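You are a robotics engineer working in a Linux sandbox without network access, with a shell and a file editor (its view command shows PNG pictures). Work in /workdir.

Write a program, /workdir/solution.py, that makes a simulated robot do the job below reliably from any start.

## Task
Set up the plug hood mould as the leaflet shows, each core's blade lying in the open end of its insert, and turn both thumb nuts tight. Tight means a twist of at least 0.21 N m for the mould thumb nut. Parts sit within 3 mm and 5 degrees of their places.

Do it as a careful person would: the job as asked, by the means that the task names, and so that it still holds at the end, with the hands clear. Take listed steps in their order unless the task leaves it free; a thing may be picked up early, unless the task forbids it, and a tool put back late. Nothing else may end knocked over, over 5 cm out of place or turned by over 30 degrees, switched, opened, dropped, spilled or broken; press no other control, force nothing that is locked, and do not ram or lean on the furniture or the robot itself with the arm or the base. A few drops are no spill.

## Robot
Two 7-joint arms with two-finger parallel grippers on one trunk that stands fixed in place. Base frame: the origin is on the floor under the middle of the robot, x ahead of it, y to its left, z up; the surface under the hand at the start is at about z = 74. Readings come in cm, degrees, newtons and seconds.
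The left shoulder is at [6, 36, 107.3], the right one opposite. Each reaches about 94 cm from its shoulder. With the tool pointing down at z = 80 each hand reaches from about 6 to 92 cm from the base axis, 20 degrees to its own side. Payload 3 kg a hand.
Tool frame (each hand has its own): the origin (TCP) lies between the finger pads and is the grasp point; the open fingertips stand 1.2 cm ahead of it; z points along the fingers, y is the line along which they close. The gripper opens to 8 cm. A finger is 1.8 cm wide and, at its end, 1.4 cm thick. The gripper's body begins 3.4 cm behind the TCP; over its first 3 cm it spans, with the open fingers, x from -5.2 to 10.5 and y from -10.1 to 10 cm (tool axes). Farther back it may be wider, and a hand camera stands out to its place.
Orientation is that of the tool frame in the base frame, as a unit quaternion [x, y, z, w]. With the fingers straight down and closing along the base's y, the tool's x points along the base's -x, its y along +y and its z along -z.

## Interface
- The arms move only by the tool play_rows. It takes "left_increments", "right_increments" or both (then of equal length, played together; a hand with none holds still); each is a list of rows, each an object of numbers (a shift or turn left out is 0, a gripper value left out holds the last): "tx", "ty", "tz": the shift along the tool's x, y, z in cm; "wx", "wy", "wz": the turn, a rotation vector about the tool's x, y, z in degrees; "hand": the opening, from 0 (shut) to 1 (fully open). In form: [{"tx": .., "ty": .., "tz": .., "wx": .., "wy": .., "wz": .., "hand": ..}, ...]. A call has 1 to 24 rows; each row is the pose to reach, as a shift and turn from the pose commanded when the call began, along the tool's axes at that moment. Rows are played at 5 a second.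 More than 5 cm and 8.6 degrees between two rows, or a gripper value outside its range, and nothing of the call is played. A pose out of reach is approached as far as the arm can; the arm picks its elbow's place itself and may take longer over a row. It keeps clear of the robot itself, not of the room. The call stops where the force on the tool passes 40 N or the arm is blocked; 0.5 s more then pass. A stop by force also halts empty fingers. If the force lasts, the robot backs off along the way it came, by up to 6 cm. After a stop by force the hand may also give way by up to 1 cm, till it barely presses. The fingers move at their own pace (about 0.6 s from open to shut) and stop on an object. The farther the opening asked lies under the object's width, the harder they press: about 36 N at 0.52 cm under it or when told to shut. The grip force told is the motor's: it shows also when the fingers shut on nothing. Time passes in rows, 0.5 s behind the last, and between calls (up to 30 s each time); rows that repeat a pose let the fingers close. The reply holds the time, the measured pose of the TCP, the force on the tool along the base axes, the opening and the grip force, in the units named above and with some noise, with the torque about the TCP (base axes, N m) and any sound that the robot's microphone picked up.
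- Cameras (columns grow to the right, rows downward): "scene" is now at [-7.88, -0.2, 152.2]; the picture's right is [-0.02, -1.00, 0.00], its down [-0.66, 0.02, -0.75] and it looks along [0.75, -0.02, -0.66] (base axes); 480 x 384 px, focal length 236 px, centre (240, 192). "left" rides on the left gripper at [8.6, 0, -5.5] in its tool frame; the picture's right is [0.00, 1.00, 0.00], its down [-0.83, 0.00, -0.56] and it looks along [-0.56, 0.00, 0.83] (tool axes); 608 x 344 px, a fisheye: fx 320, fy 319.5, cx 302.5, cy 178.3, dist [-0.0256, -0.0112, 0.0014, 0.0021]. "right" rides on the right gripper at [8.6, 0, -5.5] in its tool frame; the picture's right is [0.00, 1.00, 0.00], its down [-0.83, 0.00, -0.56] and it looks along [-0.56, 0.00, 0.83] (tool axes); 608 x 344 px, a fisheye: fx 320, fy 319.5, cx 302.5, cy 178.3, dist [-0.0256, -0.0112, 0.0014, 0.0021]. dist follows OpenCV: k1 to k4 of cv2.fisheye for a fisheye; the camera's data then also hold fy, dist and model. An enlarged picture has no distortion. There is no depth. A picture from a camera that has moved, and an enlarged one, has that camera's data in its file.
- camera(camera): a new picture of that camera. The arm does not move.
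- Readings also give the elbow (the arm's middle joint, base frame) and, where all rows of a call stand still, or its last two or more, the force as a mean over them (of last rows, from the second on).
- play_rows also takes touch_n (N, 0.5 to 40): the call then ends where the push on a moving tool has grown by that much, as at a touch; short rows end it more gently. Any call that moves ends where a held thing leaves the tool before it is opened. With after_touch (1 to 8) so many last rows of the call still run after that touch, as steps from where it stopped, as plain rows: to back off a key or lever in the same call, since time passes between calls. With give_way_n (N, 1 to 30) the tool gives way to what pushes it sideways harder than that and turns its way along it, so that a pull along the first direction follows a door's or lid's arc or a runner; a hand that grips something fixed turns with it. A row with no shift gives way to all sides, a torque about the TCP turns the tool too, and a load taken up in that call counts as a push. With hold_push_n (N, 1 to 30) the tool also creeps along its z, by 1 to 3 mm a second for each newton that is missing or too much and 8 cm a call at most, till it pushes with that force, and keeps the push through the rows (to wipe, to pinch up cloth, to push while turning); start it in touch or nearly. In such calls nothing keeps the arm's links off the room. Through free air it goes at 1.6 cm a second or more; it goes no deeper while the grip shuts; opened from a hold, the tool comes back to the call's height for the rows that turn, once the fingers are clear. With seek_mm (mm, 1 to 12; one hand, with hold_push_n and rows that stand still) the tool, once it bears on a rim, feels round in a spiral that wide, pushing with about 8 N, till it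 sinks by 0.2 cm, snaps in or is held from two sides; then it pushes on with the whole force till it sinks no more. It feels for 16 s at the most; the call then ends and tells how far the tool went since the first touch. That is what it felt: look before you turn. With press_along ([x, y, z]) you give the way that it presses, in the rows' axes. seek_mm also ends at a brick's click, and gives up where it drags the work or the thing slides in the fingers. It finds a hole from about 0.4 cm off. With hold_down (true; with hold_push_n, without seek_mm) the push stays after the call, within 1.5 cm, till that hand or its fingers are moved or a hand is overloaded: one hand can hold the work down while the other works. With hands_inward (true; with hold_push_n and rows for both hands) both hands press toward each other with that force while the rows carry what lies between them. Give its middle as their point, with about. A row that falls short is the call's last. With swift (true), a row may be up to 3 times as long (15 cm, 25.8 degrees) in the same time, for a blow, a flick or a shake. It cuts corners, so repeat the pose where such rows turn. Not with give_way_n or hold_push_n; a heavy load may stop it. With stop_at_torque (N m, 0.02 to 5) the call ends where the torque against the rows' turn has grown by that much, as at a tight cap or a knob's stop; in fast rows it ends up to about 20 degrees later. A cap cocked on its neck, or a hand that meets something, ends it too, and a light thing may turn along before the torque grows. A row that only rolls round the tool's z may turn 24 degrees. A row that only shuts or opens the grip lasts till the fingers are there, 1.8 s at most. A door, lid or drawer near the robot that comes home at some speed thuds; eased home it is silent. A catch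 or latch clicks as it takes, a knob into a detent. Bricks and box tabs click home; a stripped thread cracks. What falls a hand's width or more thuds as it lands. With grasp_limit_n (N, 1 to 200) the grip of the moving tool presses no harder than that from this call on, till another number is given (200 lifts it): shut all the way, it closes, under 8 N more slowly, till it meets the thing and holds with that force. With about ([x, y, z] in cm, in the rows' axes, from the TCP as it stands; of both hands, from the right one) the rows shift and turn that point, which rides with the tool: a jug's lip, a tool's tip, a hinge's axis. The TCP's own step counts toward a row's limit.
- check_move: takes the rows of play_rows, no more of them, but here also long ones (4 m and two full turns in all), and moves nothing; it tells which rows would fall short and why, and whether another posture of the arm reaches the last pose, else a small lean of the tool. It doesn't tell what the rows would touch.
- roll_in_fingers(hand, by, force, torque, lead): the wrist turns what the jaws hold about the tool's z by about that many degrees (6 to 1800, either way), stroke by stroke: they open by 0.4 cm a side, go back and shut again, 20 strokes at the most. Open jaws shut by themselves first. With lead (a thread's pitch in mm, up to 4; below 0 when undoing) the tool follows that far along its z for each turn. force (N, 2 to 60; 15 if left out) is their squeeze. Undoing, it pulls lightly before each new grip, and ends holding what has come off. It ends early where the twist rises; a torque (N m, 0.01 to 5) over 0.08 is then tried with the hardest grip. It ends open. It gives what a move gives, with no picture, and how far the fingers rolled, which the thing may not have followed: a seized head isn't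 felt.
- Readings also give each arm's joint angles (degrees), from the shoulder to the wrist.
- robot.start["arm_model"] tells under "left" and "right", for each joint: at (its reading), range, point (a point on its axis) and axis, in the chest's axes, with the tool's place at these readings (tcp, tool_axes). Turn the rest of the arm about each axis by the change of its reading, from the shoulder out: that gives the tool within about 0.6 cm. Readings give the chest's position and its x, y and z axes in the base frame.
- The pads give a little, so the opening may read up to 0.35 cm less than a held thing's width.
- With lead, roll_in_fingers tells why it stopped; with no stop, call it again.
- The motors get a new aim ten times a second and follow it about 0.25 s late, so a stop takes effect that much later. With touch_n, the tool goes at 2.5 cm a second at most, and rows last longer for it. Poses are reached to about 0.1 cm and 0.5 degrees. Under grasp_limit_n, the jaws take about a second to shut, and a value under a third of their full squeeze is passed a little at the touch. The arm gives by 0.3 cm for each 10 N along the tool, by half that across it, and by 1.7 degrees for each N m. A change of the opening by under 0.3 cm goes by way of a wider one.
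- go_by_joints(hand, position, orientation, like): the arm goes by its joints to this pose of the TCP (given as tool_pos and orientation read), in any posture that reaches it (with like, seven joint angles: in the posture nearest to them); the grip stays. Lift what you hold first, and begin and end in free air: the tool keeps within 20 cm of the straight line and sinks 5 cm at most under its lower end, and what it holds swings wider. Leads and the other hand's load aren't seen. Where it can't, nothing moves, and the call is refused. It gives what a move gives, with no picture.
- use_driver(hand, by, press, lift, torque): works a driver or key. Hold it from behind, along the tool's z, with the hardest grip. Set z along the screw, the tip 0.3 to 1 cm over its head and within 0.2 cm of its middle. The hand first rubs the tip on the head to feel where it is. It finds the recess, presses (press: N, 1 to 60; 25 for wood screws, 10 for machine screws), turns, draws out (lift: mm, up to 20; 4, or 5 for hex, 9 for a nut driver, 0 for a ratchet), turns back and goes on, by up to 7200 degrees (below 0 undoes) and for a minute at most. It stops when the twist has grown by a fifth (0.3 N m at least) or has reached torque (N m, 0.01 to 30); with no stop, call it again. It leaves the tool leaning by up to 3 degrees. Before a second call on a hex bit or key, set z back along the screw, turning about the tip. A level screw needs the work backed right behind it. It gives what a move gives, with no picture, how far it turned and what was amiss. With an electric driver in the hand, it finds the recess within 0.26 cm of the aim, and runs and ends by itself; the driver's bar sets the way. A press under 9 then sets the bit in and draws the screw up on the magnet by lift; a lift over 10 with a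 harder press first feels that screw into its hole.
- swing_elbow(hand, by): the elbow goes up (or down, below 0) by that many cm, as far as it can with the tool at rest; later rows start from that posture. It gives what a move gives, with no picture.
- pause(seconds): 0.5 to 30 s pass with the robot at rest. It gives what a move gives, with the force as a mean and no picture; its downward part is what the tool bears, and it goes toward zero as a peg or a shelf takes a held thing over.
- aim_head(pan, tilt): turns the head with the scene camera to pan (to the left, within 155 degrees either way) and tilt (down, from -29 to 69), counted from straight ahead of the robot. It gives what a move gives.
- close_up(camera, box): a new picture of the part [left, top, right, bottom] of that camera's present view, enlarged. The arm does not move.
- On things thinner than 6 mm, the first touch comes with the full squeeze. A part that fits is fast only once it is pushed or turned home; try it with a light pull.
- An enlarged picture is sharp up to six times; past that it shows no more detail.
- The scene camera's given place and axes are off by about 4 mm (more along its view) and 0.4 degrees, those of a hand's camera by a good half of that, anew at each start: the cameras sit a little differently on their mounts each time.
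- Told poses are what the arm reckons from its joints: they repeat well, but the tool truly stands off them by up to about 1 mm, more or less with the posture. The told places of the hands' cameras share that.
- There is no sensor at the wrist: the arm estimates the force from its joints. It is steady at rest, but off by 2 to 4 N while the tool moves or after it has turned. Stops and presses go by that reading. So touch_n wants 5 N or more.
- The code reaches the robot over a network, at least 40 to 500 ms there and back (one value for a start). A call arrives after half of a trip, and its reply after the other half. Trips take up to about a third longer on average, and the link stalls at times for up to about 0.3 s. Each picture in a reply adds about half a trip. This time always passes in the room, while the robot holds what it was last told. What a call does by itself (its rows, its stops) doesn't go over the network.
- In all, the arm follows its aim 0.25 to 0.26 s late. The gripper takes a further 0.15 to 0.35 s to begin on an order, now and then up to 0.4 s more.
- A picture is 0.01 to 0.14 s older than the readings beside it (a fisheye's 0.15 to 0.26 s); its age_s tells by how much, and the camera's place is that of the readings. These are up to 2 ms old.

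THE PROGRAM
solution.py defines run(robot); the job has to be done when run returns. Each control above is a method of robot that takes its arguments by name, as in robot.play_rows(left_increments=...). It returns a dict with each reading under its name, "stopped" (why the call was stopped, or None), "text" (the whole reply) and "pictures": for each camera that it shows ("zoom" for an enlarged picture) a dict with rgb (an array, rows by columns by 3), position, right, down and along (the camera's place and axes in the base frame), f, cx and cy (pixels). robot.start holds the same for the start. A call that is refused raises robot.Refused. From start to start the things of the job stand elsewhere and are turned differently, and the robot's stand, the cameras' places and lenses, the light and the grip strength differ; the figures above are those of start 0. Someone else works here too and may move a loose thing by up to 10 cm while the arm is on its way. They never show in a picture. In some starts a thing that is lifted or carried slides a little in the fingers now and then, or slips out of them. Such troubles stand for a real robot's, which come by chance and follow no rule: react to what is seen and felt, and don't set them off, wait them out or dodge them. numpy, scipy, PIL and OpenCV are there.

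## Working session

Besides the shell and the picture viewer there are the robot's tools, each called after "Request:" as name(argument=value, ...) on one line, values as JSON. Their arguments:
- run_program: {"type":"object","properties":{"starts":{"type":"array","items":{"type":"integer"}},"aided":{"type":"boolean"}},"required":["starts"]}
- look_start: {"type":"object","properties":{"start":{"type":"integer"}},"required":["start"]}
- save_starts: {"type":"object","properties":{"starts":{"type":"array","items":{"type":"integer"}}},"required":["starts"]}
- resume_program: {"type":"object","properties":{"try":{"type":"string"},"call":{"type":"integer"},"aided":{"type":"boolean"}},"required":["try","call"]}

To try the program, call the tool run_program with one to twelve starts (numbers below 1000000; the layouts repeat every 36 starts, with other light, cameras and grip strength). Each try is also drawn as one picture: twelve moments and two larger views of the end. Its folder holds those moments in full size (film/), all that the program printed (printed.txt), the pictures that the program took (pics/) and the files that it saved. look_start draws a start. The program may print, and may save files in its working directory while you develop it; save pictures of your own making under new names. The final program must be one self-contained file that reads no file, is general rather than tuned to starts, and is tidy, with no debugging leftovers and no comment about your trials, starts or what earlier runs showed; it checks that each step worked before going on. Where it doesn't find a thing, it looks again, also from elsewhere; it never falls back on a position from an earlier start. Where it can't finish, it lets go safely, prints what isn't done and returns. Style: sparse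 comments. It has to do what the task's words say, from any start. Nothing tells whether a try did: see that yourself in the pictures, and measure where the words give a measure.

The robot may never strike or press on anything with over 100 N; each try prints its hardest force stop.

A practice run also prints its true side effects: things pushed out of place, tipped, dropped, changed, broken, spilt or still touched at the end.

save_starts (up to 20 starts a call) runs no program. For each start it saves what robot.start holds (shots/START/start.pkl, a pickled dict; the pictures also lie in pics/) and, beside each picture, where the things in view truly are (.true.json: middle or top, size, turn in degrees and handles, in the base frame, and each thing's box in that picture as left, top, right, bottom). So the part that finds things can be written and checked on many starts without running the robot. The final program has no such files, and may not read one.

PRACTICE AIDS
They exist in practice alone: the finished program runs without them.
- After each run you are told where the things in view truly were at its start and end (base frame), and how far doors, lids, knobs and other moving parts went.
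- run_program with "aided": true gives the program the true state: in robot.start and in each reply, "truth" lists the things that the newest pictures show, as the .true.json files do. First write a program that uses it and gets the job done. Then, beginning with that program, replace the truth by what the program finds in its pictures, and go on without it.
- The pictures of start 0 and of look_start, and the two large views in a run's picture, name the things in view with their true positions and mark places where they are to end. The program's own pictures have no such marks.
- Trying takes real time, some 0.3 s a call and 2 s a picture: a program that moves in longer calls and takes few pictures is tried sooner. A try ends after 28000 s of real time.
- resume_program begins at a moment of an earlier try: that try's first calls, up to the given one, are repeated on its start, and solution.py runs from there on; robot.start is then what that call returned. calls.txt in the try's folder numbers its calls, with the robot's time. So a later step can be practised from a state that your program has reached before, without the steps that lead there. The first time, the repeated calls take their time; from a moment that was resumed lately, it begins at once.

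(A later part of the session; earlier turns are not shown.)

```bash
cd /workdir && cat src/e_arm.py; cat tmp/hook_stress.py; cat tools/tr.sh
```

```text
# ---------------------------------------------------------------- arms

def hull_points(boxes, spacing):
    clouds = []
    for box in np.reshape(boxes, (-1, 3, 2)):
        points = grid(*[np.linspace(a, b, int(np.ceil((b - a) / spacing)) + 1) for a, b in box])
        clouds.append(points[(np.isclose(points, box[:, 0]) | np.isclose(points, box[:, 1])).any(1)])
    return np.vstack(clouds)


DOWN = turn("y", 180)
FINGER = hull_points([-0.9, 0.9, 0, 1, -3.4, 1.2], 0.35)
FINGER[:, 1] *= np.interp(FINGER[:, 2], [-2.3, -0.55, 1.2], [2.6, 1.5, 1.42])
HAND = np.vstack([hull_points([[-2, 2, -10.1, 10.1, -10.7, -3.4], [-5.2, -2, -1.6, 1.6, -8, -4.2], [2, 8, -1.2, 1.2, -10, -7.2],
                               [-3.3, 3.3, 4, 9.3, -14, -10.5], [0, 0, -10.3, -4.5, -12.3, -11.4]], 0.9),
                  carry(shift(9.2, 0, -6.6) @ turn("y", -34), hull_points([-1.42, 1.42] * 3, 0.75)),
                  *[carry(turn("z", angle), grid([4.6], [0], range(-27, -10))) for angle in range(0, 360, 12)]])
LINK_RADIUS = 5.9
ROW_KEYS = ("tx", "ty", "tz", "wx", "wy", "wz")
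SHAPES["palm"] = Shape().box(-2.1, 2.1, -10.1, 10.1, -10, -3.3, edges=False)
SHAPES["finger"] = Shape().solid(FINGER[FINGER[:, 2] > -0.6]).solid(FINGER[FINGER[:, 2] < -0.4])


def fingers(opening):
    one = FINGER + (0, opening / 2, 0)
    return np.vstack([one, one * (1, -1, 1)])


def between(start, end, stride, degrees=8.0, roll=None):
    """Evenly spaced poses up to end. roll says roughly how far the tool turns about its z on the way."""
    step = inverse(start) @ end
    lean = swing(UP, step[:3, 2])
    spin = heading(twist(np.r_[0, 0, 0, -lean]) @ step)
    if roll is not None:
        spin = roll + wrap(spin - roll)
    angle = abs(spin) + np.degrees(np.linalg.norm(lean))
    count = int(np.ceil(max(np.linalg.norm(step[:3, 3]) / stride, angle / degrees, 1e-6)))
    return [start @ twist(np.r_[step[:3, 3], lean] * t) @ turn("z", spin * t) for t in np.arange(1, count + 1) / count]


class Arm:
    def __init__(self, robot, side):
        self.robot, self.side, self.sign = robot, side, 1 if side == "left" else -1
        self.reading, self.mend, self.offset = robot.start, np.eye(4), np.zeros(3)
        self.lag = np.eye(4)  # from the measured pose to the commanded one, from which rows count
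        self.mount = inverse(self.pose) @ told_pose(robot.start["pictures"][side])
        self.lens = robot.start["pictures"][side]
        model, chest = robot.start["arm_model"][side], shift(*robot.start["chest position"])
        chest[:3, :3] = np.transpose(robot.start["chest axes"])
        self.pivots, self.axes = carry(chest, model["point"]), unit(np.array(model["axis"]) @ chest[:3, :3].T)
        self.zero, self.tool = np.radians(model["at"]), self.pose
        self.low, self.high = np.radians(np.transpose(model["range"]) + [[5], [-5]])
        self.low[3] = np.radians(41)  # the arm is straight before the elbow reaches its stop
        self.home = shift(36, 48 * self.sign, 106) @ DOWN

    @property
    def pose(self):
        pose = shift(*self.reading[self.side + "_tool_pos"] + self.offset)
        pose[:3, :3] = Rotation.from_quat(self.reading[self.side + "_orientation"]).as_matrix()
        return pose

    @property
    def opening(self):
        return self.reading[self.side + "_gripper_width"]

    @property
    def squeeze(self):
        return self.reading[self.side + "_gripper_force"]

    @property
    def jaws(self):
        sides = [self.pose @ turn("z", angle) @ shift(y=self.opening / 2) for angle in (0, 180)]
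        return [Thing("palm", self.pose)] + [Thing("finger", pose) for pose in sides]

    @property
    def joints(self):
        return np.radians(self.reading[self.side + "_joint angles"])

    def chain(self, joints):
        frames = [np.eye(4)]
        for pivot, axis, angle in zip(self.pivots, self.axes, joints - self.zero):
            motion = twist([0, 0, 0, *axis * angle])
            motion[:3, 3] = pivot - motion[:3, :3] @ pivot
            frames.append(frames[-1] @ motion)
        turns, places = np.array(frames[:7])[:, :3, :3], np.array(frames[:7])[:, :3, 3]
        return frames[7] @ self.tool, (turns @ self.pivots[..., None])[..., 0] + places, (turns @ self.axes[..., None])[..., 0]

    def reaches(self, poses):
        """A quick test: whether the wrist can be near enough to the shoulder."""
        way = poses[..., :3, 3] - 20.7 * poses[..., :3, 2] - self.pivots[0]
        along = (way * poses[..., :3, 2]).sum(-1)
        return np.hypot(along, np.sqrt((way ** 2).sum(-1) - along ** 2) - 8.8) < 71.5

    def posture(self, pose, joints=None):
        """Joint angles that reach the pose, or None: those that follow from the given ones, else with the elbow up."""
        way = pose[:3, 3] - 20.7 * pose[:3, 2] - self.pivots[0]
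        if not self.reaches(pose):
            return None
        following = joints is not None
        if not following:
            bearing = np.degrees(np.arctan2(way[1], way[0]))
            yaw = heading(twist(np.r_[0, 0, 0, swing(pose[:3, 2], -UP)]) @ pose @ DOWN)
            out = np.hypot(*way[:2]) - 55
            joints = np.radians([-self.sign * bearing, 20 + 1.4 * out, 0, 125 - 2 * out, 0, 35,
                                 wrap(self.sign * (yaw - bearing) + 45) - 45])
        ease = np.ones(7) if following else np.array([1, 1, 0.25, 1, 0.6, 1, 1])
        for _ in range(16):
            tool, pivots, axes = self.chain(joints)
            error = np.r_[(pose[:3, 3] - tool[:3, 3]) / 30, cv2.Rodrigues(pose[:3, :3] @ tool[:3, :3].T)[0].ravel()]
            if np.linalg.norm(error) < 0.004:
                return joints if following or abs(joints[2]) < 1.3 else None
            rates = np.c_[np.cross(axes, tool[:3, 3] - pivots) / 30, axes].T * ease
            step = ease * (rates.T @ np.linalg.solve(rates @ rates.T + 2e-4 * np.eye(6), error))
            joints = np.clip(joints + step / max(1, 2.5 * np.abs(step).max()), self.low, self.high)
            if following:
                ease[(joints == self.low) | (joints == self.high)] = 0.03
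        return None

    def strain(self, joints):
        margin = np.degrees(np.minimum(joints - self.low, self.high - joints))
        return np.maximum(1 - margin / 25, 0).sum() * 0.5 + 0.3 * (joints[2] ** 2 + 0.3 * joints[4] ** 2)

    def links(self, joints):
        """Centres of balls that cover the wrist and the forearm."""
        tool, pivots, axes = self.chain(joints)
        wrist, elbow, bulge = pivots[4], pivots[3], -7.5 * self.sign * axes[5]
        return np.vstack([0.6 * wrist + 0.4 * carry(tool, (0, 0, -20.7)), np.linspace(wrist, elbow, 10),
                          np.linspace(wrist + bulge, (wrist + elbow + bulge) / 2, 5)])

    def read(self, reading):
        self.reading, self.lag = reading, np.eye(4)
        return reading["stopped"]

    def send(self, steps, opening=None, **options):
        grip = {} if opening is None else {"hand": float(min(opening / 8, 1))}
        rows = [dict(zip(ROW_KEYS, np.r_[step[:3], np.degrees(step[3:])].tolist()), **grip) for step in steps]
        aim = self.pose @ self.lag @ twist(steps[-1])
        stopped = self.read(self.robot.play_rows(**{self.side + "_increments": rows}, **options))
        lag, way = untwist(inverse(self.pose) @ aim), unit(steps[-1][:3] - steps[0][:3])
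        if stopped:
            lag[:3] -= way * (lag[:3] @ way)
        if np.linalg.norm(lag[:3]) < 0.3 and np.linalg.norm(lag[3:]) < 0.02:
            self.lag = twist(0.85 * lag)
        return stopped

    def play(self, poses, opening=None, **options):
        """Follows the poses. Returns why it stopped short, or None."""
        for first in range(0, len(poses), 20):
            origin = inverse(self.pose @ self.lag)
            if self.send([untwist(origin @ pose) for pose in poses[first:first + 20]], opening, **options):
                return self.reading["stopped"]
        return None

    def rest(self):
        self.send(np.zeros((3, 6)))

    def raise_elbow(self):
        if abs(np.sin(self.joints[1]) * np.sin(self.joints[2])) > 0.36:
            self.read(self.robot.swing_elbow(hand=self.side, by=20))

    def unwind(self):
        self.read(self.robot.go_by_joints(hand=self.side, position=self.home[:3, 3].tolist(), orientation=[0, 1, 0, 0],
                                          like=np.degrees(self.posture(self.home)).tolist()))

    def glide(self, goal, stride=1.5):
        stopped = self.play(between(self.pose, goal, stride) + [goal])
        if stopped:
            raise Setback(stopped)

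    def feel(self, goal, stride, force=7):
        """Moves toward the goal until it meets something."""
        return self.play(between(self.pose, goal, stride), touch_n=force)

    def lower(self, goal, within):
        """Feels its way straight down onto the goal. Gives how far short it stops."""
        for _ in range(2):
            short = self.pose[2, 3] - goal[2, 3]
            if short > within:
                self.play([shift(z=z) @ goal for z in np.arange(short - 0.04, -0.26, -0.12)], touch_n=7)
        return self.pose[2, 3] - goal[2, 3]

    def set_opening(self, opening):
        for _ in range(3):
            if not self.send(np.zeros((1, 6)), opening):
                return

    def roll(self, degrees, opening, stride=23.9):
        angles = np.linspace(0, degrees, int(abs(degrees) / stride) + 2)
        if self.send([untwist(turn("z", angle)) for angle in angles], opening):
            raise Setback(self.reading["stopped"])

    def roll_to_middle(self):
        """The roll about the tool's z that brings the last joint to the middle of its range."""
        return self.sign * np.degrees(self.joints[6] - (self.low[6] + self.high[6]) / 2)

    def turn_until(self, torque):
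        """Screws on for a turn at the most. Tells whether the twist rose to the torque."""
        stopped = self.read(self.robot.roll_in_fingers(hand=self.side, by=360, force=60, torque=torque, lead=10 * THREAD_PITCH))
        return "twist" in (stopped or "")

    def facing(self, point, distance, yaw, pitch):
        """The pose of the tool in which its camera looks at the point."""
        attitude = turn("z", yaw) @ DOWN @ turn("y", pitch)
        return shift(*point - carry(attitude @ self.mount, UP * distance)) @ attitude

    def look(self, point, span):
        """An enlarged view of what lies within span of the point."""
        local = carry(inverse(self.pose @ self.mount), point)
        size = np.array(self.lens["rgb"].shape[1::-1])
        centre = unit(local[:2]) * self.lens["f"] * np.radians(angle_between(local, UP)) + (self.lens["cx"], self.lens["cy"])
        wide = np.clip(self.lens["f"] * span / max(local[2], 1), 60, 280)
        centre = np.clip(centre, (wide, 30), size - (wide, 30))
        half = np.minimum(wide, np.minimum(centre, size - centre))
        picture = self.robot.close_up(camera=self.side, box=np.r_[centre - half, centre + half].tolist())["pictures"]["zoom"]
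        return View(dict(picture, position=picture["position"] + self.offset), self.mend)



MOST_SETBACKS = 10
_travel, _R = Job.travel, {}
def _travel_drop(self, arm, goal, opening=None):
    rng = _R.setdefault("rng", np.random.default_rng(int(abs(self.robot.start["pictures"]["scene"]["position"][2]) * 1e4)))
    if self.load and len(self.setbacks) < 2 and _R.setdefault("n", 0) < 9 and rng.random() < (0.42, 0.15)[len(self.setbacks)]:
        _R["n"] += 1
        near = np.vstack([fingers(arm.opening)[::3], carry(self.load.pose, self.load.shape.corners)])
        self.active, self.bound_for = arm, goal
        path = self.route(arm, goal, near)
        k = int(rng.choice([2, 4, 5, 6, 7, 8, 9, 10, 11, 13, 15, 18, 22]))
        stopped = arm.play(path[:k])
        if not stopped:
            arm.set_opening(arm.opening + 1.0)
        self.load, self.lost_at = None, arm.pose[:3, 3]
        raise Setback("TEST")
    return _travel(self, arm, goal, opening)
Job.travel = _travel_drop
_p2 = print
def print(*a):
    (_out if "TEST" in str(a[0]) else _p2)(*a)
#!/bin/bash
# tr.sh RUN from to [pattern] [width]
awk -v a=$2 -v b=$3 '{s=$1; gsub(/[#.]/,"",s); if (s+0>=a && s+0<=b) print}' /workdir/runs/$1/trace.txt | grep -E "${4:-.}" | sed -e 's/the force on the tool changed by as much as was asked.*/TOUCH/' -e 's/ v[0-9]*_[0-9]*_[a-z]*.jpg//' | cut -c1-${5:-220}
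```

```bash
cd /workdir && cat src/c_vision.py; tools/tr.sh 031_start245 80 130 . 260
```

```text
# ---------------------------------------------------------------- seeing

def told_pose(picture):
    u, _, vt = np.linalg.svd(np.stack([picture["right"], picture["down"], picture["along"]], 1))
    pose = shift(*picture["position"])
    pose[:3, :3] = u @ vt
    return pose


class View:
    """An undistorted picture. mend turns the camera's told pose into its true one."""

    def __init__(self, picture, mend=np.eye(4)):
        self.rgb = np.asarray(picture["rgb"], np.float32)
        self.tone = cv2.GaussianBlur(np.sqrt(self.rgb + 6), (0, 0), 0.8)
        self.size = np.array(self.rgb.shape[1::-1])
        self.focal, self.centre = picture["f"], np.array([picture["cx"], picture["cy"]]) - 0.5
        self.told = told_pose(picture)
        self.pose = self.told @ mend
        self.reliefs = {}

    @property
    def eye(self):
        return self.pose[:3, 3]

    def pixels(self, local):
        return self.centre + self.focal * local[..., :2] / np.maximum(local[..., 2:], 0.5)

    def project(self, points):
        return self.pixels(carry(inverse(self.pose), points))

    def contains(self, pixels, border=3):
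        return ((pixels > border) & (pixels < self.size - 1 - border)).all(-1)

    def scale(self, point):
        return self.focal / max((point - self.eye) @ self.pose[:3, 2], 3)

    def relief(self, shrink):
        """For each of eight directions, how plain an edge of that direction is near each pixel."""
        if shrink not in self.reliefs:
            tone = self.tone[:self.size[1] // shrink * shrink, :self.size[0] // shrink * shrink]
            tone = cv2.resize(tone, None, fx=1 / shrink, fy=1 / shrink, interpolation=cv2.INTER_AREA)
            gx, gy = cv2.Sobel(tone, -1, 1, 0) / 8, cv2.Sobel(tone, -1, 0, 1) / 8
            xx, xy, yy = (gx * gx).sum(2), (gx * gy).sum(2), (gy * gy).sum(2)
            strength, direction = (xx + yy) / (xx + yy + 0.07), np.arctan2(2 * xy, xx - yy)
            maps = []
            for k in range(8):
                fitting = (255 * strength * np.maximum(np.cos(direction - k * np.pi / 4), 0) ** 2).astype(np.uint8)
                near = cv2.dilate(fitting, np.ones((3, 3), np.uint8))
                maps.append(np.maximum(near, cv2.dilate(near, np.ones((3, 3), np.uint8)) // 2))
                maps[-1][[0, -1]] = maps[-1][:, [0, -1]] = 50
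            self.reliefs[shrink] = np.stack(maps)
        return self.reliefs[shrink]

    def slopes(self, pixels, normals, reach):
        """The edge strength along each normal, at half-pixel steps within reach."""
        steps = np.arange(-np.ceil(reach) - 1, np.ceil(reach) + 1.01, 0.5)
        profile = 0
        for side in (-1.5, 0, 1.5):
            at = (pixels + side * normals[:, ::-1] * (1, -1))[:, None] + steps[:, None] * normals[:, None]
            profile = profile + sample(self.tone, at) / 3
        return steps[1:-1], np.linalg.norm(profile[:, 2:] - profile[:, :-2], axis=2)

    def edges(self, pixels, normals, reach):
        """The offset and strength of the likeliest edge along each normal."""
        steps, slope = self.slopes(pixels, normals, reach)
        inner = slope[:, 1:-1]
        peaks = np.where((inner >= slope[:, 2:]) & (inner > slope[:, :-2]), inner / (1 + inner / 2), 0)
        rows, best = np.arange(len(slope)), (peaks * np.exp(-(steps[1:-1] / reach) ** 2)).argmax(1)
        a, b, c = (slope[rows, best + k] for k in range(3))
        between = np.clip(0.25 * (a - c) / np.minimum(a - 2 * b + c, -1e-6), -0.5, 0.5)
        return steps[best + 1] + between, np.where(peaks[rows, best] > 0, b, 0)


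def sample(image, at):
    return cv2.remap(image, at.astype(np.float32), None, cv2.INTER_LINEAR, borderMode=cv2.BORDER_REPLICATE)


def stitch(pictures):
    """One picture from overlapping enlargements by a camera at rest, their exposures evened out."""
    focal, (height, width) = pictures[0]["f"], pictures[0]["rgb"].shape[:2]
    starts = np.array([(-p["cx"] / p["f"], -p["cy"] / p["f"]) for p in pictures]) * focal
    corner = starts.min(0)
    size = (starts.max(0) - corner + (width, height)).astype(int)
    total, weight = np.zeros((size[1], size[0], 3), np.float32), np.zeros((size[1], size[0]), np.float32)
    fade = np.outer(*[np.minimum(np.minimum(np.arange(n), np.arange(n)[::-1]) + 0.1, 16) for n in (height, width)])
    for picture, start in zip(pictures, starts):
        warp = np.c_[np.eye(2) * focal / picture["f"], start - corner]
        tile = cv2.warpAffine(np.asarray(picture["rgb"], np.float32), warp, tuple(size), flags=cv2.INTER_CUBIC,
                              borderMode=cv2.BORDER_REPLICATE)
        share = cv2.warpAffine(fade.astype(np.float32), warp, tuple(size))
        both = (share > 1) & (weight > 1)
        if both.any():
            tile *= (total[both] / weight[both, None]).mean(0) / tile[both].mean(0)
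        total += tile * share[..., None]
        weight += share
    return dict(pictures[0], rgb=np.maximum(total / (weight[..., None] + 1e-6), 0), cx=-corner[0], cy=-corner[1])


def traced(view, shape, seen, blockers=()):
    """The visible edges of a shape whose pose in the camera frame is seen: points, pixels, normals, lengths, fine."""
    points, tangents, fine = shape.outline(inverse(seen)[:3, 3])
    pixels = view.pixels(carry(seen, points))
    keep = view.contains(pixels) & (carry(seen, points)[:, 2] > 2)
    placed = carry(view.pose @ seen, points)
    for thing in blockers:
        keep[keep] = ~thing.hides(placed[keep], view.eye, max(2.2 * seen[2, 3] / view.focal, 0.05))
    points, tangents, pixels = points[keep], tangents[keep], pixels[keep]
    along = (view.pixels(carry(seen, points + 0.01 * tangents)) - pixels) / 0.01
    lengths = shape.spacing * np.linalg.norm(along, axis=1) * carry(seen, points)[:, 2] / view.focal
    return points, pixels, unit(along)[:, ::-1] * (1, -1), lengths, fine[keep]


def adjust(model, spread, reaches, start=None):
    """Fits edges. model(x) lists (view, shape, pose in the camera frame, blockers); spread is how far x may stray."""
    spread = np.asarray(spread, float)
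    x = np.zeros(len(spread)) if start is None else np.array(start, float)
    for reach in reaches:
        matches = []
        for view, shape, seen, blockers in model(x):
            points, pixels, normals, _, _ = traced(view, shape, seen, blockers)
            if len(points) < 5:
                matches.append(None)
                continue
            scale = view.focal / carry(seen, points)[:, 2].mean()
            span = max(reach * scale, 1.5)
            offset, strength = view.edges(pixels, normals, span)
            trust = np.clip((strength - 0.1) / 0.3, 0, 1) / (1 + (offset / (0.4 * span)) ** 2)
            weight = np.sqrt(trust * min(1, 3 * shape.radius / len(points))) / np.hypot(0.3, 0.015 * scale)
            matches.append((points, pixels + offset[:, None] * normals, normals * weight[:, None]))

        def misfit(y):
            return np.concatenate([((view.pixels(carry(seen, m[0])) - m[1]) * m[2]).sum(1)
                                   for (view, _, seen, _), m in zip(model(y), matches) if m] + [y / spread])

        now = misfit(x)
        slopes = np.stack([(misfit(x + 1e-4 * e) - now) / 1e-4 for e in np.eye(len(x))], 1)
        x = x - np.linalg.lstsq(slopes, now, rcond=None)[0]
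    return x


def support(view, thing, blockers=()):
    """The share of the thing's outline that the picture shows, and the length of edges that the thing explains."""
    _, pixels, normals, lengths, fine = traced(view, thing.shape, inverse(view.pose) @ thing.pose, blockers)
    if len(pixels) < 12:
        return np.zeros(2)
    slack = max(0.9, 0.06 * view.scale(thing.middle))
    offset, strength = view.edges(pixels, normals, 1.5 * slack)
    at, along = pixels + offset[:, None] * normals, normals[:, ::-1] * (1, -1)
    across = np.linalg.norm(sample(view.tone, (at + along)[None]) - sample(view.tone, (at - along)[None]), axis=2)[0] / 2
    shown = strength ** 2 / (strength ** 2 + 0.04 + 8 * across ** 2) * np.exp(-0.5 * (offset / slack) ** 2)
    weight = np.where(fine, 0.3, 1.0) * lengths
    return np.array([shown @ weight / (weight.sum() + 0.4), (shown - 0.22) @ lengths])


def colour(view, thing):
    """The thing's hue, its saturation, and its brightness against the surroundings."""
    rgb = np.median(sample(view.rgb, view.project(carry(thing.pose, thing.shape.skin))[None])[0], axis=0)
    a = np.linspace(0, 2 * np.pi, 24, endpoint=False)
    around = sample(view.rgb, view.project(thing.middle + 3.5 * np.c_[np.cos(a), np.sin(a), 0 * a])[None])[0]
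    hue, saturation, value = cv2.cvtColor(rgb[None, None].astype(np.float32), cv2.COLOR_RGB2HSV)[0, 0]
    return hue, saturation, value / (np.median(around.max(1)) + 1)


def ramp(value, bad, good):
    return float(np.clip((value - bad) / (good - bad), 0, 1))


def colour_match(view, thing):
    if thing.kind not in PARTS:
        return 1.0
    hue, saturation, brightness = colour(view, thing)
    if thing.kind in ("brass insert", "thumb nut"):
        return 0.4 + 0.6 * ramp(hue, 24, 31) * ramp(hue, 80, 65) * ramp(saturation + 0.3 * ramp(hue, 42, 48), 0.52, 0.64)
    if thing.kind == "copper insert":
        return 0.4 + 0.6 * ramp(hue, 33, 27) * ramp(saturation, 0.35, 0.55)
    black = thing.kind in ("slim core", "sprue bush")
    fit = ramp(brightness, 0.85, 0.5) if black else ramp(brightness, 0.25, 0.5) * ramp(saturation, 0.7, 0.56)
    return 1 - (1 - fit) * (0.6 if view.scale(thing.middle) < 22 else 0.15)  # from close by, the shape tells more


def sweep(view, kind, poses, moves, step, count=1):
    """Tries every pose with every shift, step apart. Gives the few best as things."""
    shape = SHAPES[kind]
    middle = carry(poses[len(poses) // 2], shape.middle) - UP * max(shape.middle[2] - 2.2, 0)
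    shrink = max(1, int(round(view.scale(middle) * step / 2.6)))
    maps = view.relief(shrink)
    _, height, width = maps.shape
    moves = moves[view.contains(view.project(middle + moves))]
    if not len(moves):
        return []
    slides = np.round((view.project(middle + moves) - view.project(middle)) / shrink).astype(np.int32)
    best, which = np.zeros(len(slides)), np.zeros(len(slides), int)
    for i, pose in enumerate(poses):
        seen = inverse(view.pose) @ pose
        points, tangents = shape.sketch(inverse(seen)[:3, 3])
        pixels = view.pixels(carry(seen, points))
        along = view.pixels(carry(seen, points + 0.01 * tangents)) - pixels
        layer = np.round(np.arctan2(-along[:, 0], along[:, 1]) * 8 / np.pi).astype(np.int32) % 8
        u, v = np.round((pixels + 0.5) / shrink - 0.5).astype(np.int32).T
        index = np.clip(v[:, None] + slides[:, 1], 0, height - 1) * width + np.clip(u[:, None] + slides[:, 0], 0, width - 1)
        score = maps.take(index + (layer * height * width)[:, None]).sum(0, dtype=np.int32) / (255 * max(len(u), 1))
        which[score > best] = i
        best = np.maximum(best, score)
    found = []
    while len(found) < count and best.max() > 0:
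        i = best.argmax()
        found.append(Thing(kind, shift(*moves[i]) @ poses[which[i]], best[i]))
        best[np.linalg.norm(moves - moves[i], axis=1) < 0.8] = 0
    return found


def sweep_around(view, kind, attitudes, centre, span, step=0.25, count=1):
    ticks = np.arange(-round(span / step), round(span / step) + 1) * step
    return sweep(view, kind, [shift(*centre) @ attitude for attitude in attitudes], grid(ticks, ticks, [0]), step, count)


def attitudes_of(kind, rest=("x", 0)):
    base = turn(*rest)
    if kind in ROUND and abs(base[2, 2]) > 0.99:
        yaws = [0]
    elif kind in ("top plate", "bolster"):
        yaws = np.arange(-90, 90, 2)
    elif kind in RESTS:
        yaws = np.arange(0, 360, 7.5)
    else:
        yaws = np.arange(-6, 7, 2)
    return [resting(kind, turn("z", yaw) @ base) for yaw in yaws]


def settle(views, thing, blockers=(), reaches=(0.35, 0.2, 0.12, 0.08), rise=0.02, lean=0.002):
    """Refines the pose of a thing at rest and scores it."""
    middle = thing.middle

    def moved(x):
        return about(middle, twist(x)) @ thing.pose

    blockers = [b for b in blockers if any(in_line(view.eye, thing, b) for view in views)]
    x = adjust(lambda x: [(view, thing.shape, inverse(view.pose) @ moved(x), blockers) for view in views],
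               [0.5, 0.5, rise, lean, lean, 0.15], reaches)
    result = Thing(thing.kind, moved(x))
    result.score, result.evidence = np.mean([support(v, result, blockers) * colour_match(v, result) for v in views], 0)
    return result


def in_line(eye, thing, other):
    """Whether other may hide some of thing."""
    way = thing.middle - eye
    t = np.clip((other.middle - eye) @ way / (way @ way), 0, 1)
    return np.linalg.norm(eye + t * way - other.middle) < thing.shape.radius + other.shape.radius


   .80 play l n12  t192 [69.17, 4.43, 80.12] F [-1.8, 0.4, -3.3] w 3.99 32.4 q [4, 52, 28, 86, -30, 49, -48] 
   .81 swin l n1 {'by': 20} t193 [69.18, 4.44, 80.18] F [-0.9, -0.4, -4.9] w 3.99 32.1 q [19, 48, 10, 87, -10, 45, -58] 
#82 load [-0.03 -0.08  0.04  0.02 -0.12 -0.01] 0.693 slid [-0.09 -0.07  0.15 -0.03 -2.22  0.16] 0.759 brass insert[69.14  4.33 78.46] h-0 t0 s0.69 e0.0 {-0.06 -0.07 -0.14 h-0 T0}
#82 aim [-0.04 -0.02  0.03  0.13 -0.03 -0.01] [0.8 1. ]
   .83 play l n3  t195 [69.3, 4.48, 79.34] F [-1.0, 0.4, -3.3] w 3.99 32.1 q [19, 49, 9, 87, -10, 44, -58] 
   .84 play l n13 {'touch_n': 7} t198 [69.26, 4.5, 78.0] F [0.6, 0.2, 2.8] w 3.99 31.6 q [19, 51, 9, 86, -10, 44, -58] 
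#84 short [ 0.01  0.01 -0.11] [0. 0.] 
   .85 play l n1  t199 [69.27, 4.49, 77.8] F [0.6, -0.4, 0.3] w 5.17 0.1 q [19, 51, 9, 86, -11, 44, -58] 
   .86 play l n9  t202 [69.27, 4.54, 83.73] F [-0.3, -1.3, -1.9] w 5.17 0.0 q [18, 45, 10, 88, -10, 48, -58] 
#87 aim [-0.01  0.04  0.04  0.2  -0.    0.03] [0.86 1.  ]
#87 seat brass insert[69.25  4.49 76.4 ] h1 t0 s0.72 e13.6 {-0.05 -0.01 0.00 h1 T0} [ 0.02  0.04 -0.  ] [brass insert[69.26  4.41 76.77] h1 t3 s0.60 e8.2 {-0.04 -0.09 0.37 h1 T0}; brass insert[69.23  4.48 77.33] h-0 t3 s0.10 e0.8 {WRONG -0.07 -0.02 0.93 h-0 T0
#87 ===== copper insert@-1.8 
#87 plan copper insert[70.09 26.34 74.96] h-19 t0 s0.72 e13.3 {-0.01 -0.06 -0.04 h1 T0} copper insert@-1.8 -> Move(left c1.29 w4.0 hc0.6 open6.2/5.2 pick y-109 l0 end y-90 l0 SEAT sl0 at[0.  0.  2.1]) (0.1s) 
#87 plan copper insert[55.35 10.37 74.96] h33 t0 s0.71 e13.0 {-0.05 0.07 -0.04 h-0 T0} copper insert@-1.8 -> Move(left c1.35 w4.0 hc0.6 open6.2/5.2 pick y-57 l0 end y-90 l0 SEAT sl0 at[0.  0.  2.1]) (0.2s) 
   .88 play l n13  t205 [70.08, 26.37, 82.28] F [-0.4, -0.1, -0.5] w 6.19 0.1 q [-2, 38, 11, 104, -11, 40, -94] 
#89 look [copper insert[70.03 26.44 74.93] h-21 t0 s0.73 e14.5 {-0.07 0.04 -0.07 h-1 T0}; copper insert[70.02 26.41 74.93] h-20 t0 s0.68 e13.6 {-0.08 0.01 -0.07 h0 T0}; copper insert[70.03 26.42 74.89] h160 t0 s0.71 e12.3 {WRONG -0.07 0.02 -0.11 h180 T0}]
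#89 inspect left copper insert[70.09 26.34 74.96] h-19 t0 s0.72 e13.3 {-0.01 -0.06 -0.04 h1 T0} -> copper insert[70.03 26.44 74.93] h-21 t0 s0.73 e14.5 {-0.07 0.04 -0.07 h-1 T0} (0.6s) 
#89 plan copper insert[70.03 26.44 74.93] h-21 t0 s0.73 e14.5 {-0.07 0.04 -0.07 h-1 T0} copper insert@-1.8 -> Move(left c1.26 w4.0 hc0.6 open6.2/5.2 pick y-111 l0 end y-90 l0 SEAT sl0 at[0.  0.  2.1]) (0.1s) 
   .90 play l n4  t208 [70.09, 26.46, 82.3] F [0.7, -0.9, -1.7] w 6.19 0.0 q [-2, 37, 11, 104, -11, 39, -95] 
   .91 play l n7 {'touch_n': 8} t210 [70.04, 26.41, 79.26] F [0.7, 0.2, 0.8] w 6.19 0.1 q [-2, 41, 11, 104, -12, 36, -94] 
   .92 play l n6 {'touch_n': 8} t211 [70.04, 26.43, 76.26] F [-1.4, 1.3, -0.4] w 6.19 0.2 q [-1, 44, 10, 102, -13, 34, -94] 
   .93 play l n2  t212 [69.97, 26.46, 76.29] F [-0.5, 0.9, 0.9] w 6.19 0.0 q [-2, 44, 10, 102, -13, 34, -94] 
   .94 play l n1  t214 [69.96, 26.47, 76.3] F [-1.3, 1.8, 0.6] w 3.99 32.2 q [-2, 44, 10, 102, -13, 34, -94] 
   .95 play l n4  t216 [69.94, 26.51, 79.28] F [-0.4, 0.1, -2.6] w 3.99 31.9 q [-2, 41, 11, 104, -12, 37, -95] 
   .96 play l n9  t218 [69.49, 6.98, 81.92] F [-0.6, 1.7, 0.9] w 2.96 0.1 q [15, 45, 11, 90, -11, 46, -67] 
   .97 play l n1  t219 [69.46, 6.98, 81.89] F [-0.7, -0.3, 0.5] w 3.99 0.0 q [15, 45, 11, 90, -11, 46, -66] 
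   .98 play l n3  t220 [69.46, 6.98, 81.9] F [-0.7, -0.7, 0.4] w 3.99 0.0 q [15, 45, 11, 90, -11, 46, -66] 
   .99 play l n8 {'touch_n': 20} t223 [69.48, 6.99, 85.38] F [0.1, 0.5, -2.3] w 3.99 0.0 q [15, 42, 12, 91, -10, 48, -67] 
   .100 play l n20  t227 [41.74, 40.88, 102.32] F [-0.4, -4.4, 0.7] w 3.99 0.0 q [-4, -30, -4, 156, -2, 54, -23] 
   .101 play l n7  t229 [35.95, 48.0, 105.95] F [-1.9, -4.2, 1.9] w 3.99 0.1 q [-14, -42, -8, 158, -6, 64, -17] 
#107 found [top plate[79.35 -1.84 74.76] h-0 t0 s0.88 e64.2 {-0.15 -0.04 -0.04 h-0 T0}; copper insert[55.34 10.39 74.96] h33 t0 s0.70 e13.1 {-0.06 0.09 -0.04 h-0 T0}; slim core[ 45.67 -14.96  75.56] h116 t0 s0.72 e12.1 {-0.13 0.14 -0.04 h1 T0}; wide core[ 61.2
#107 survey [leaflet[98.83 -6.29 86.94] h-1 t0 s0.86 e43.7; leaflet[100.72 -59.93  86.87] h-1 t0 s0.76 e33.9; rack[ 74.74 -36.67  85.96] h-0 t0 s0.63 e99.6; pin block[79.35 16.77 74.86] h9 t0 s0.80 e27.6; bush block[ 82.25 -20.75  74.76] h-1 t0 s0.90 e21.0]
#107 recover copper insert@-1.8 -> None (22.1s) 
#107 ===== copper insert@-1.8 
#107 plan copper insert[55.34 10.39 74.96] h33 t0 s0.70 e13.1 {-0.06 0.09 -0.04 h-0 T0} copper insert@-1.8 -> Move(left c1.71 w4.0 hc0.6 open6.2/5.2 pick y-57 l0 end y-91 l0 SEAT sl0 at[0.  0.  2.1]) (0.3s) 
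#107 plan copper insert[72.3  15.47 75.16] h163 t90 s0.65 e8.2 {-0.00 -0.03 -0.04 h0 T90} copper insert@-1.8 -> Move(left c11.73 w4.0 hc3.8 open6.2/5.2 pick y-107 l19 end y-75 l60 SHIFT sl-12 at[0.  1.1 2.5]) (4.0s) 
   .108 play l n20  t261 [54.34, 12.29, 83.5] F [0.6, 0.1, 0.3] w 6.19 0.0 q [15, 22, 10, 130, -8, 29, -23] 
   .109 play l n4  t262 [55.35, 10.43, 82.22] F [-1.8, -0.6, -0.4] w 6.19 0.0 q [16, 26, 10, 126, -9, 30, -23] 
#110 look [copper insert[55.28 10.33 74.93] h33 t0 s0.76 e16.1 {-0.12 0.03 -0.07 h0 T0}; copper insert[55.28 10.33 74.94] h33 t0 s0.76 e16.0 {-0.12 0.03 -0.06 h0 T0}; copper insert[55.29 10.32 74.91] h-146 t0 s0.73 e13.3 {WRONG -0.11 0.02 -0.09 h-179 T0}]
#110 inspect left copper insert[55.34 10.39 74.96] h33 t0 s0.70 e13.1 {-0.06 0.09 -0.04 h-0 T0} -> copper insert[55.28 10.33 74.93] h33 t0 s0.76 e16.1 {-0.12 0.03 -0.07 h0 T0} (0.7s) 
#110 plan copper insert[55.28 10.33 74.93] h33 t0 s0.76 e16.1 {-0.12 0.03 -0.07 h0 T0} copper insert@-1.8 -> Move(left c1.28 w4.0 hc0.6 open6.2/5.2 pick y-57 l0 end y-91 l0 SEAT sl0 at[0.  0.  2.1]) (0.2s) 
   .111 play l n4  t265 [55.29, 10.39, 82.25] F [-0.2, -1.3, 1.0] w 6.19 0.1 q [17, 26, 10, 126, -9, 30, -22] 
   .112 play l n6 {'touch_n': 8} t267 [55.32, 10.36, 79.29] F [0.3, -0.2, 0.3] w 6.19 0.1 q [17, 30, 9, 125, -11, 26, -22] 
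   .113 play l n7 {'touch_n': 8} t269 [55.29, 10.35, 76.34] F [-0.2, 0.9, -0.4] w 6.19 0.1 q [18, 34, 8, 124, -12, 24, -21] 
   .114 play l n2  t270 [55.27, 10.38, 76.22] F [-1.2, 0.7, -0.2] w 6.19 0.1 q [18, 34, 8, 124, -12, 24, -21] 
   .115 play l n1  t272 [55.26, 10.36, 76.24] F [0.6, -0.2, -1.0] w 3.99 31.6 q [18, 34, 8, 124, -11, 23, -21] 
   .116 play l n5  t273 [55.23, 10.41, 79.25] F [0.7, 0.1, -4.1] w 3.99 31.8 q [17, 30, 10, 125, -10, 26, -22] 
   .117 play l n13  t276 [69.02, -4.46, 79.73] F [0.2, 2.0, -3.1] w 3.99 32.3 q [22, 58, 16, 72, -17, 53, -50] 
#118 load [-0.07 -0.11  0.   -0.04 -0.41  0.02] 0.697 slid [-0.09 -0.12  0.04 -0.21 -2.    0.09] 0.757 copper insert[68.94 -4.55 78.42] h-1 t0 s0.70 e0.0 {-0.06 -0.05 -0.08 h0 T0}
#118 aim [0.03 0.03 0.04 0.03 0.03 0.04] [0.88 1.  ]
   .119 play l n3  t278 [69.23, -4.32, 79.05] F [-0.2, -0.6, -3.6] w 3.99 31.5 q [22, 59, 16, 71, -17, 52, -51] 
   .120 play l n14 {'touch_n': 7} t281 [69.22, -4.36, 77.64] F [-0.4, 2.8, 2.7] w 3.99 32.0 q [22, 61, 15, 70, -17, 52, -50] 
#120 short [ 0.01 -0.02 -0.06] [0. 0.] 
   .121 play l n1  t283 [69.26, -4.37, 77.6] F [-0.4, 2.9, 5.0] w 5.21 0.2 q [22, 61, 15, 70, -17, 52, -50] 
   .122 play l n9  t285 [69.22, -4.37, 83.56] F [0.9, 2.9, -1.9] w 5.21 0.0 q [21, 54, 16, 72, -16, 56, -50] 
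#123 aim [ 0.03  0.03  0.07  0.13 -0.    0.09] [0.88 1.  ]
#123 seat copper insert[69.16 -4.35 76.42] h-0 t0 s0.84 e14.2 {-0.04 0.05 0.02 h1 T0} [ 0.02  0.08 -0.  ] [copper insert[69.18 -4.47 76.78] h2 t7 s0.36 e4.3 {-0.02 -0.07 0.38 h3 T0}; copper insert[69.16 -4.36 77.5 ] h0 t1 s0.37 e5.5 {WRONG -0.04 0.04 1.10 h1 T
#123 ===== copper insert@1.8 
#123 plan copper insert[72.3  15.47 75.16] h163 t90 s0.65 e8.2 {-0.00 -0.03 -0.04 h0 T90} copper insert@1.8 -> Move(left c11.23 w4.0 hc3.8 open6.2/5.2 pick y-107 l19 end y-75 l60 SHIFT sl-12 at[0.  1.1 2.5]) (3.1s) 
   .124 play l n13  t292 [72.67, 17.0, 82.43] F [-0.2, 3.4, -1.2] w 6.19 0.0 q [-14, 45, 30, 102, -10, 27, -91] 
#125 look [copper insert[72.24 15.46 75.14] h-17 t90 s0.84 e10.0 {-0.06 -0.04 -0.06 h0 T90}; copper insert[72.24 15.46 75.14] h163 t90 s0.84 e10.0 {-0.06 -0.04 -0.06 h0 T90}; copper insert[72.24 15.45 75.13] h163 t90 s0.72 e8.8 {-0.06 -0.05 -0.07 h0 T90}]
#125 inspect left copper insert[72.3  15.47 75.16] h163 t90 s0.65 e8.2 {-0.00 -0.03 -0.04 h0 T90} -> copper insert[72.24 15.46 75.14] h-17 t90 s0.84 e10.0 {-0.06 -0.04 -0.06 h0 T90} (0.8s) 
#125 plan copper insert[72.24 15.46 75.14] h-17 t90 s0.84 e10.0 {-0.06 -0.04 -0.06 h0 T90} copper insert@1.8 -> Move(left c11.41 w4.0 hc3.6 open6.2/5.2 pick y73 l17 end y-0 l60 SHIFT sl8 at[0.  1.2 2.6]) (2.8s) 
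   .126 play l n20  t300 [72.01, 15.02, 82.54] F [-0.6, -2.0, 4.1] w 6.19 0.1 q [27, 40, -10, 102, 4, 29, 24] 
   .127 play l n14  t303 [71.68, 13.88, 82.53] F [-2.8, -6.3, 4.0] w 6.19 0.1 q [49, 47, -32, 99, 12, 34, 90] 
   .128 swin l n1 {'by': 20} t305 [71.69, 13.9, 82.55] F [-1.5, -7.2, 4.1] w 6.19 0.2 q [37, 43, -18, 99, -6, 34, 101] 
#129 look [copper insert[72.33 15.64 75.14] h-18 t90 s0.75 e13.5 {0.03 0.14 -0.06 h0 T90}; copper insert[72.33 15.64 75.13] h163 t90 s0.73 e11.4 {0.03 0.14 -0.07 h0 T90}; copper insert[72.29 15.56 75.14] h-17 t90 s0.69 e11.7 {-0.01 0.06 -0.06 h0 T90}]
#129 inspect left copper insert[72.24 15.46 75.14] h-17 t90 s0.84 e10.0 {-0.06 -0.04 -0.06 h0 T90} -> copper insert[72.33 15.64 75.14] h-18 t90 s0.75 e13.5 {0.03 0.14 -0.06 h0 T90} (0.8s) 
#129 plan copper insert[72.33 15.64 75.14] h-18 t90 s0.75 e13.5 {0.03 0.14 -0.06 h0 T90} copper insert@1.8 -> Move(left c10.65 w4.0 hc3.2 open6.2/5.2 pick y72 l16 end y15 l60 SHIFT sl4 at[0.  1.2 2.6]) (2.6s) 
   .130 play l n4  t309 [71.76, 14.04, 82.56] F [-2.7, -8.1, 4.9] w 6.19 0.0 q [36, 44, -18, 96, -5, 39, 100] 
```

```bash
cd /workdir && cat src/z_dev.py; cat tools/lib.py; cat tools/rep.py
```

```text
# ================================================================ development only
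import pickle, time, os, traceback
np.set_printoptions(precision=2, suppress=True, linewidth=220)
_S = dict(call=0, n=0, log=[], job=None)


def _out(*a, **k):
    with open("trace.txt", "a") as f:
        _print(*a, file=f)


def _versus(a):
    T = [t for t in _S.get("truth") or [] if a.kind in PARTS and a.kind.split()[0] in t["name"] and "block" not in t["name"] and "rod" not in t["name"]]
    if not T:
        return ""
    t = min(T, key=lambda t: np.linalg.norm(a.middle - t["centre"]))
    d = a.middle - t["centre"]
    h = 0 if a.kind in ROUND or a.tilt > 20 else wrap(heading(a.pose) - t["yaw"] - 90)
    h = (h + 90) % 180 - 90 if a.kind == "top plate" else h
    return " {%s%.2f %.2f %.2f h%.0f T%.0f}" % ("WRONG " * bool(np.linalg.norm(d) > .6 or abs(h) > 12 or abs(a.tilt - t["tilt"]) > 12), *d, h, t["tilt"])


def _fmt(a):
    if isinstance(a, Thing):
        return "%s%s h%.0f t%.0f s%.2f e%.1f" % (a.kind, np.round(a.middle, 2), heading(a.pose), a.tilt, a.score, a.evidence) + _versus(a)
    if isinstance(a, Move):
        return "Move(%s c%.2f w%.1f hc%.1f open%.1f/%.1f pick y%.0f l%.0f end y%.0f l%.0f%s)" % (
            a.arm.side, a.cost, a.hold.width, a.hold.cost, a.opening, a.release, heading(a.pick @ DOWN), lean_of(a.pick),
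            heading(a.target @ a.hold.pose @ DOWN), lean_of(a.target @ a.hold.pose), " " + a.way.upper() + " sl%.0f" % (2 * np.degrees(untwist(a.hold.slant)[3])) + " at%s" % np.round(carry(a.hold.pose, UP * PAD), 2))
    if isinstance(a, Seat):
        return "%s@%.1f" % (a.kind, a.pose[1, 3])
    if isinstance(a, Arm):
        return a.side
    if isinstance(a, (float, np.floating)):
        return "%.3f" % a
    if isinstance(a, (list, tuple)):
        return "[" + "; ".join(map(_fmt, a)) + "]"
    if isinstance(a, np.ndarray) and a.shape == (4, 4):
        return str(untwist(a) * [1, 1, 1, 57.3, 57.3, 57.3])
    return "{..}" if isinstance(a, (dict, View)) else str(a)


_print = print


def note(*args, view=None, things=()):
    tag = ""
    if view is not None:
        im = (255 * (np.clip(view.rgb[:, :, ::-1], 0, 255) / 255.) ** .7).astype(np.uint8).copy()
        for i, t in enumerate(things):
            for u in np.round(traced(view, t.shape, inverse(view.pose) @ t.pose)[1]).astype(int):
                im[u[1]:u[1] + 1 + (view.size[0] < 700), u[0]:u[0] + 1 + (view.size[0] < 700)] = (0, 255, 0) if i == 0 or len(things) > 3 else (0, 0, 255)
        _S["n"] += 1
        tag = "v%03d_%03d_%s.jpg" % (_S["call"], _S["n"], args[0])
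        cv2.putText(im, tag[:-4], (4, 20), 0, .7, (0, 255, 255), 2)
        cv2.imwrite(tag, im)
    _out("#%d" % _S["call"], *map(_fmt, args), tag, flush=True)


def _trace(cls, name):
    f = getattr(cls, name)

    def g(self, *a, **k):
        t0 = time.process_time()
        try:
            r = f(self, *a, **k)
        except Setback as e:
            note("!!", name, *a, "SETBACK:", e)
            raise
        note(name, *a, "->", r, "(%.1fs)" % (time.process_time() - t0))
        return r
    setattr(cls, name, g)


for _n in "plan inspect calibrate_hand search set_down draw_near tighten recover".split():
    if hasattr(Job, _n):
        _trace(Job, _n)
_install = Job.install


def _install_saved(self, seat):
    pickle.dump(dict(mend=[a.mend for a in self.arms], offset=[a.offset for a in self.arms], head=self.head_mend, level=self.level, bolster=self.bolster.pose,
                     fixtures=[(t.kind, t.pose) for t in self.fixtures], loose=[(t.kind, t.pose, t.score) for t in self.loose],
                     done=len(self.done), active=self.active and self.active.side), open("state_%03d.pkl" % _S["call"], "wb"))
    note("=====", seat)
    return _install(self, seat)


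Job.install = _install_saved
_choose = choose
_look = Arm.look


def _look_kept(self, *a, **k):
    _S["view"] = _look(self, *a, **k)
    return _S["view"]


Arm.look = _look_kept


def choose(found, wanted, eye, *a, **k):
    r = _choose(found, wanted, eye, *a, **k)
    if "view" in _S and np.allclose(eye, _S["view"].eye):
        note("look", sorted(found, key=lambda t: -t.evidence * t.score)[:3], view=_S["view"], things=r[:1])
    else:
        note("found", r)
    return r


class _Spy:
    def __init__(self, robot):
        self._r, self.start, self.Refused = robot, robot.start, robot.Refused

    def __getattr__(self, name):
        def call(**k):
            _S["call"] += 1
            r = getattr(self._r, name)(**k)
            if r.get("truth"):
                _S["truth"] = r["truth"] + (_S.get("truth", []) if k.get("camera") == "scene" and _S["log"][-1][1].get("camera") == "scene" else [])
            _S["log"].append((name, k, {a: b for a, b in r.items() if a != "pictures"},
                              {c: {a: b for a, b in p.items() if a != "rgb"} for c, p in (r.get("pictures") or {}).items()}))
            side = k.get("hand") or next((s for s in ("left", "right") if s + "_increments" in k), None)
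            if side and side + "_tool_pos" in r:
                rows = k.get(side + "_increments", [{}])
                _out("   .%d %s %s n%d %s t%.0f" % (_S["call"], name[:4], side[0], len(rows), {a: b for a, b in k.items() if "incr" not in a and a != "hand"} or "", r["time_s"]),
                      r[side + "_tool_pos"], "F", r[side + "_contact_force"], "w", r[side + "_gripper_width"], r[side + "_gripper_force"],
                      "q", np.round(r[side + "_joint angles"]).astype(int).tolist(), r["stopped"] or "", flush=True)
            return r
        return call


_run = run


def print(*a):
    _out(*a)
    _print("#%d" % _S["call"], " ".join(map(str, a)).replace("Setback with the ", "")[:1500 if "Trace" in str(a[0]) else 90])


def run(robot):
    spy = _Spy(robot)
    if RESUME:
        st = pickle.loads(RESUME)
        spy.start = st["start"]

        def begin(self):
            _S["job"] = self
            for a, m, o in zip(self.arms, st["mend"], st.get("offset", np.zeros((2, 3)))):
                a.mend, a.reading, a.offset = m, robot.start, o
            self.head_mend, self.level, self.bolster = st["head"], st["level"], Thing("bolster", st["bolster"])
            self.fixtures, self.loose = [Thing(*t) for t in st["fixtures"]], [Thing(*t) for t in st["loose"]]
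            self.done, self.active = SEATS[:st["done"]], next((a for a in self.arms if a.side == st["active"]), None)
        Job.begin = begin
        _S["call"] = RESUME_CALL
    t0 = time.time()
    try:
        _run(spy)
    except Exception:
        print(traceback.format_exc())
    print("END calls", _S["call"], "cpu %.0f real %.0f" % (time.process_time(), time.time() - t0))
    pickle.dump((spy.start, _S["log"]), open("log.pkl", "wb"))
import pickle,sys,time,glob,json
sys.path.insert(0,'/workdir/tools')
for _f in sorted(glob.glob('/workdir/src/[a-y]_*.py')): exec(compile(open(_f).read(),_f,'exec'))
from mont import mont
from layouts import truth
np.set_printoptions(precision=2,suppress=True,linewidth=200)
NAMES={'brass cavity insert':'brass insert','copper cavity insert':'copper insert','wide core pin':'wide core','slim core pin':'slim core','guide pin':'guide pin','mould top plate':'top plate','sprue bush':'sprue bush','mould thumb nut':'thumb nut'}
def true_things(s):
    return [(NAMES[t['name']],np.array(t['centre']),t['yaw']+90,t['tilt']) for t in truth(s%36) if t['name'] in NAMES]
def true_bolster(s):
    T=truth(s%36)
    for n,d in(('mould bolster',(0,0)),('guide rod',(9.5,-32.9)),('return spring',(3,-32.9)),('nylon spacer',(-3,-32.9))):
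        c=[t['centre'] for t in T if t['name']==n]
        if c: c=max(c,key=lambda c:c[1]); return np.array([c[0]-d[0],c[1]-d[1],74.])
def draw(view,things,im=None,col=(0,255,0),label=True):
    if im is None: im=(255*(np.clip(view.rgb[:,:,::-1],0,255)/255.)**.75).astype(np.uint8).copy()
    for t in things:
        for u in np.round(traced(view,t.shape,inverse(view.pose)@t.pose)[1]).astype(int): im[u[1],u[0]]=col
        u=view.project(t.middle).astype(int)
        if label: cv2.putText(im,'%s %.2f'%(t.kind[:5],t.score),(int(u[0])-25,int(u[1])-22),0,0.4,(0,255,255),1)
    return im
def old_mosaic(s):
    V=pickle.load(open(f'/workdir/runs/008_start{s}/survey.pkl','rb')); I=[p['rgb'].astype(np.float32) for p in V]
    def g(a,b): return np.median((a.sum(1)+1)/(b.sum(1)+1))
    I[1]*=g(I[4][0],I[1][-1]); I[0]*=g(I[1][:,0],I[0][:,-1]); I[2]*=g(I[1][:,-1],I[2][:,0]); I[3]*=g(I[4][:,0],I[3][:,-1]); I[5]*=g(I[4][:,-1],I[5][:,0])
    return dict(V[0],rgb=np.vstack([np.hstack(I[:3]),np.hstack(I[3:])]))
def note(*a,**k): pass
exec(open('/workdir/src/z_dev.py').read().split('_print = print')[0])
class FakeRobot:
    Refused=RuntimeError
    def __init__(s,n): s.start=pickle.load(open(f'/workdir/shots/{n}/start.pkl','rb'))
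def true_job(s):
    j=Job(FakeRobot(s)); B=true_bolster(s); j.bolster=Thing('bolster',shift(*B))
    j.fixtures=[Thing(k,shift(*B+(x,y,0))) for k,x,y in(('leaflet',25,0),('leaflet',25.2,-58.7),('pin block',15,19.7),('bush block',14.5,-19.7),('rack',7,-35.7))]
    for k,c,yaw,tilt in true_things(s):
        j.loose.append(Thing(k,shift(c[0],c[1],74)@resting(k,turn('z',yaw)@turn('y',90 if tilt>45 else 0))))
    return j
def restore(run,call):
    """Job as it was at the last saved state before call, with the readings of that call."""
    start,log=pickle.load(open(f'/workdir/runs/{run}/log.pkl','rb'))
    r=FakeRobot(0); r.start=start; j=Job(r)
    f=[f for f in sorted(glob.glob(f'/workdir/runs/{run}/state_*.pkl')) if int(f[-7:-4])<=call][-1]; st=pickle.load(open(f,'rb'))
    for a,m,o in zip(j.arms,st['mend'],st.get('offset',np.zeros((2,3)))):
        a.mend=m; a.offset=o; a.reading=[l[2] for l in log[:call] if 'left_tool_pos' in l[2]][-1]
    j.head_mend,j.level,j.bolster=st['head'],st['level'],Thing('bolster',st['bolster'])
    j.fixtures,j.loose=[Thing(*t) for t in st['fixtures']],[Thing(*t) for t in st['loose']]
    j.done,j.active=SEATS[:st['done']],next((a for a in j.arms if a.side==st['active']),None); j.log=log
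    return j
_LOGS={}
def runlog(run):
    if run not in _LOGS: _LOGS[run]=pickle.load(open(f'/workdir/runs/{run}/log.pkl','rb'))[1]
    return _LOGS[run]
def picture(run,call):
    log=runlog(run); n=sum('zoom' in l[3] for l in log[:call])
    f=sorted(glob.glob(f'/workdir/runs/{run}/pics/*_zoom.png'),key=lambda f:int(f.split('/')[-1].split('_')[0]))[n-1-sum('zoom' in l[3] for l in log)]
    return dict(log[call-1][3]['zoom'],rgb=cv2.imread(f)[:,:,::-1])
def rep(f,*pairs):
    p='/workdir/src/'+f; s=open(p).read()
    for a,b in zip(pairs[::2],pairs[1::2]):
        assert s.count(a)==1,(f,s.count(a),a)
        s=s.replace(a,b)
    open(p,'w').write(s)
def span(f,a,b,new):
    p='/workdir/src/'+f; s=open(p).read(); i=s.index(a); j=s.index(b,i+1) if b else len(s)
    open(p,'w').write(s[:i]+new+s[j:])
```

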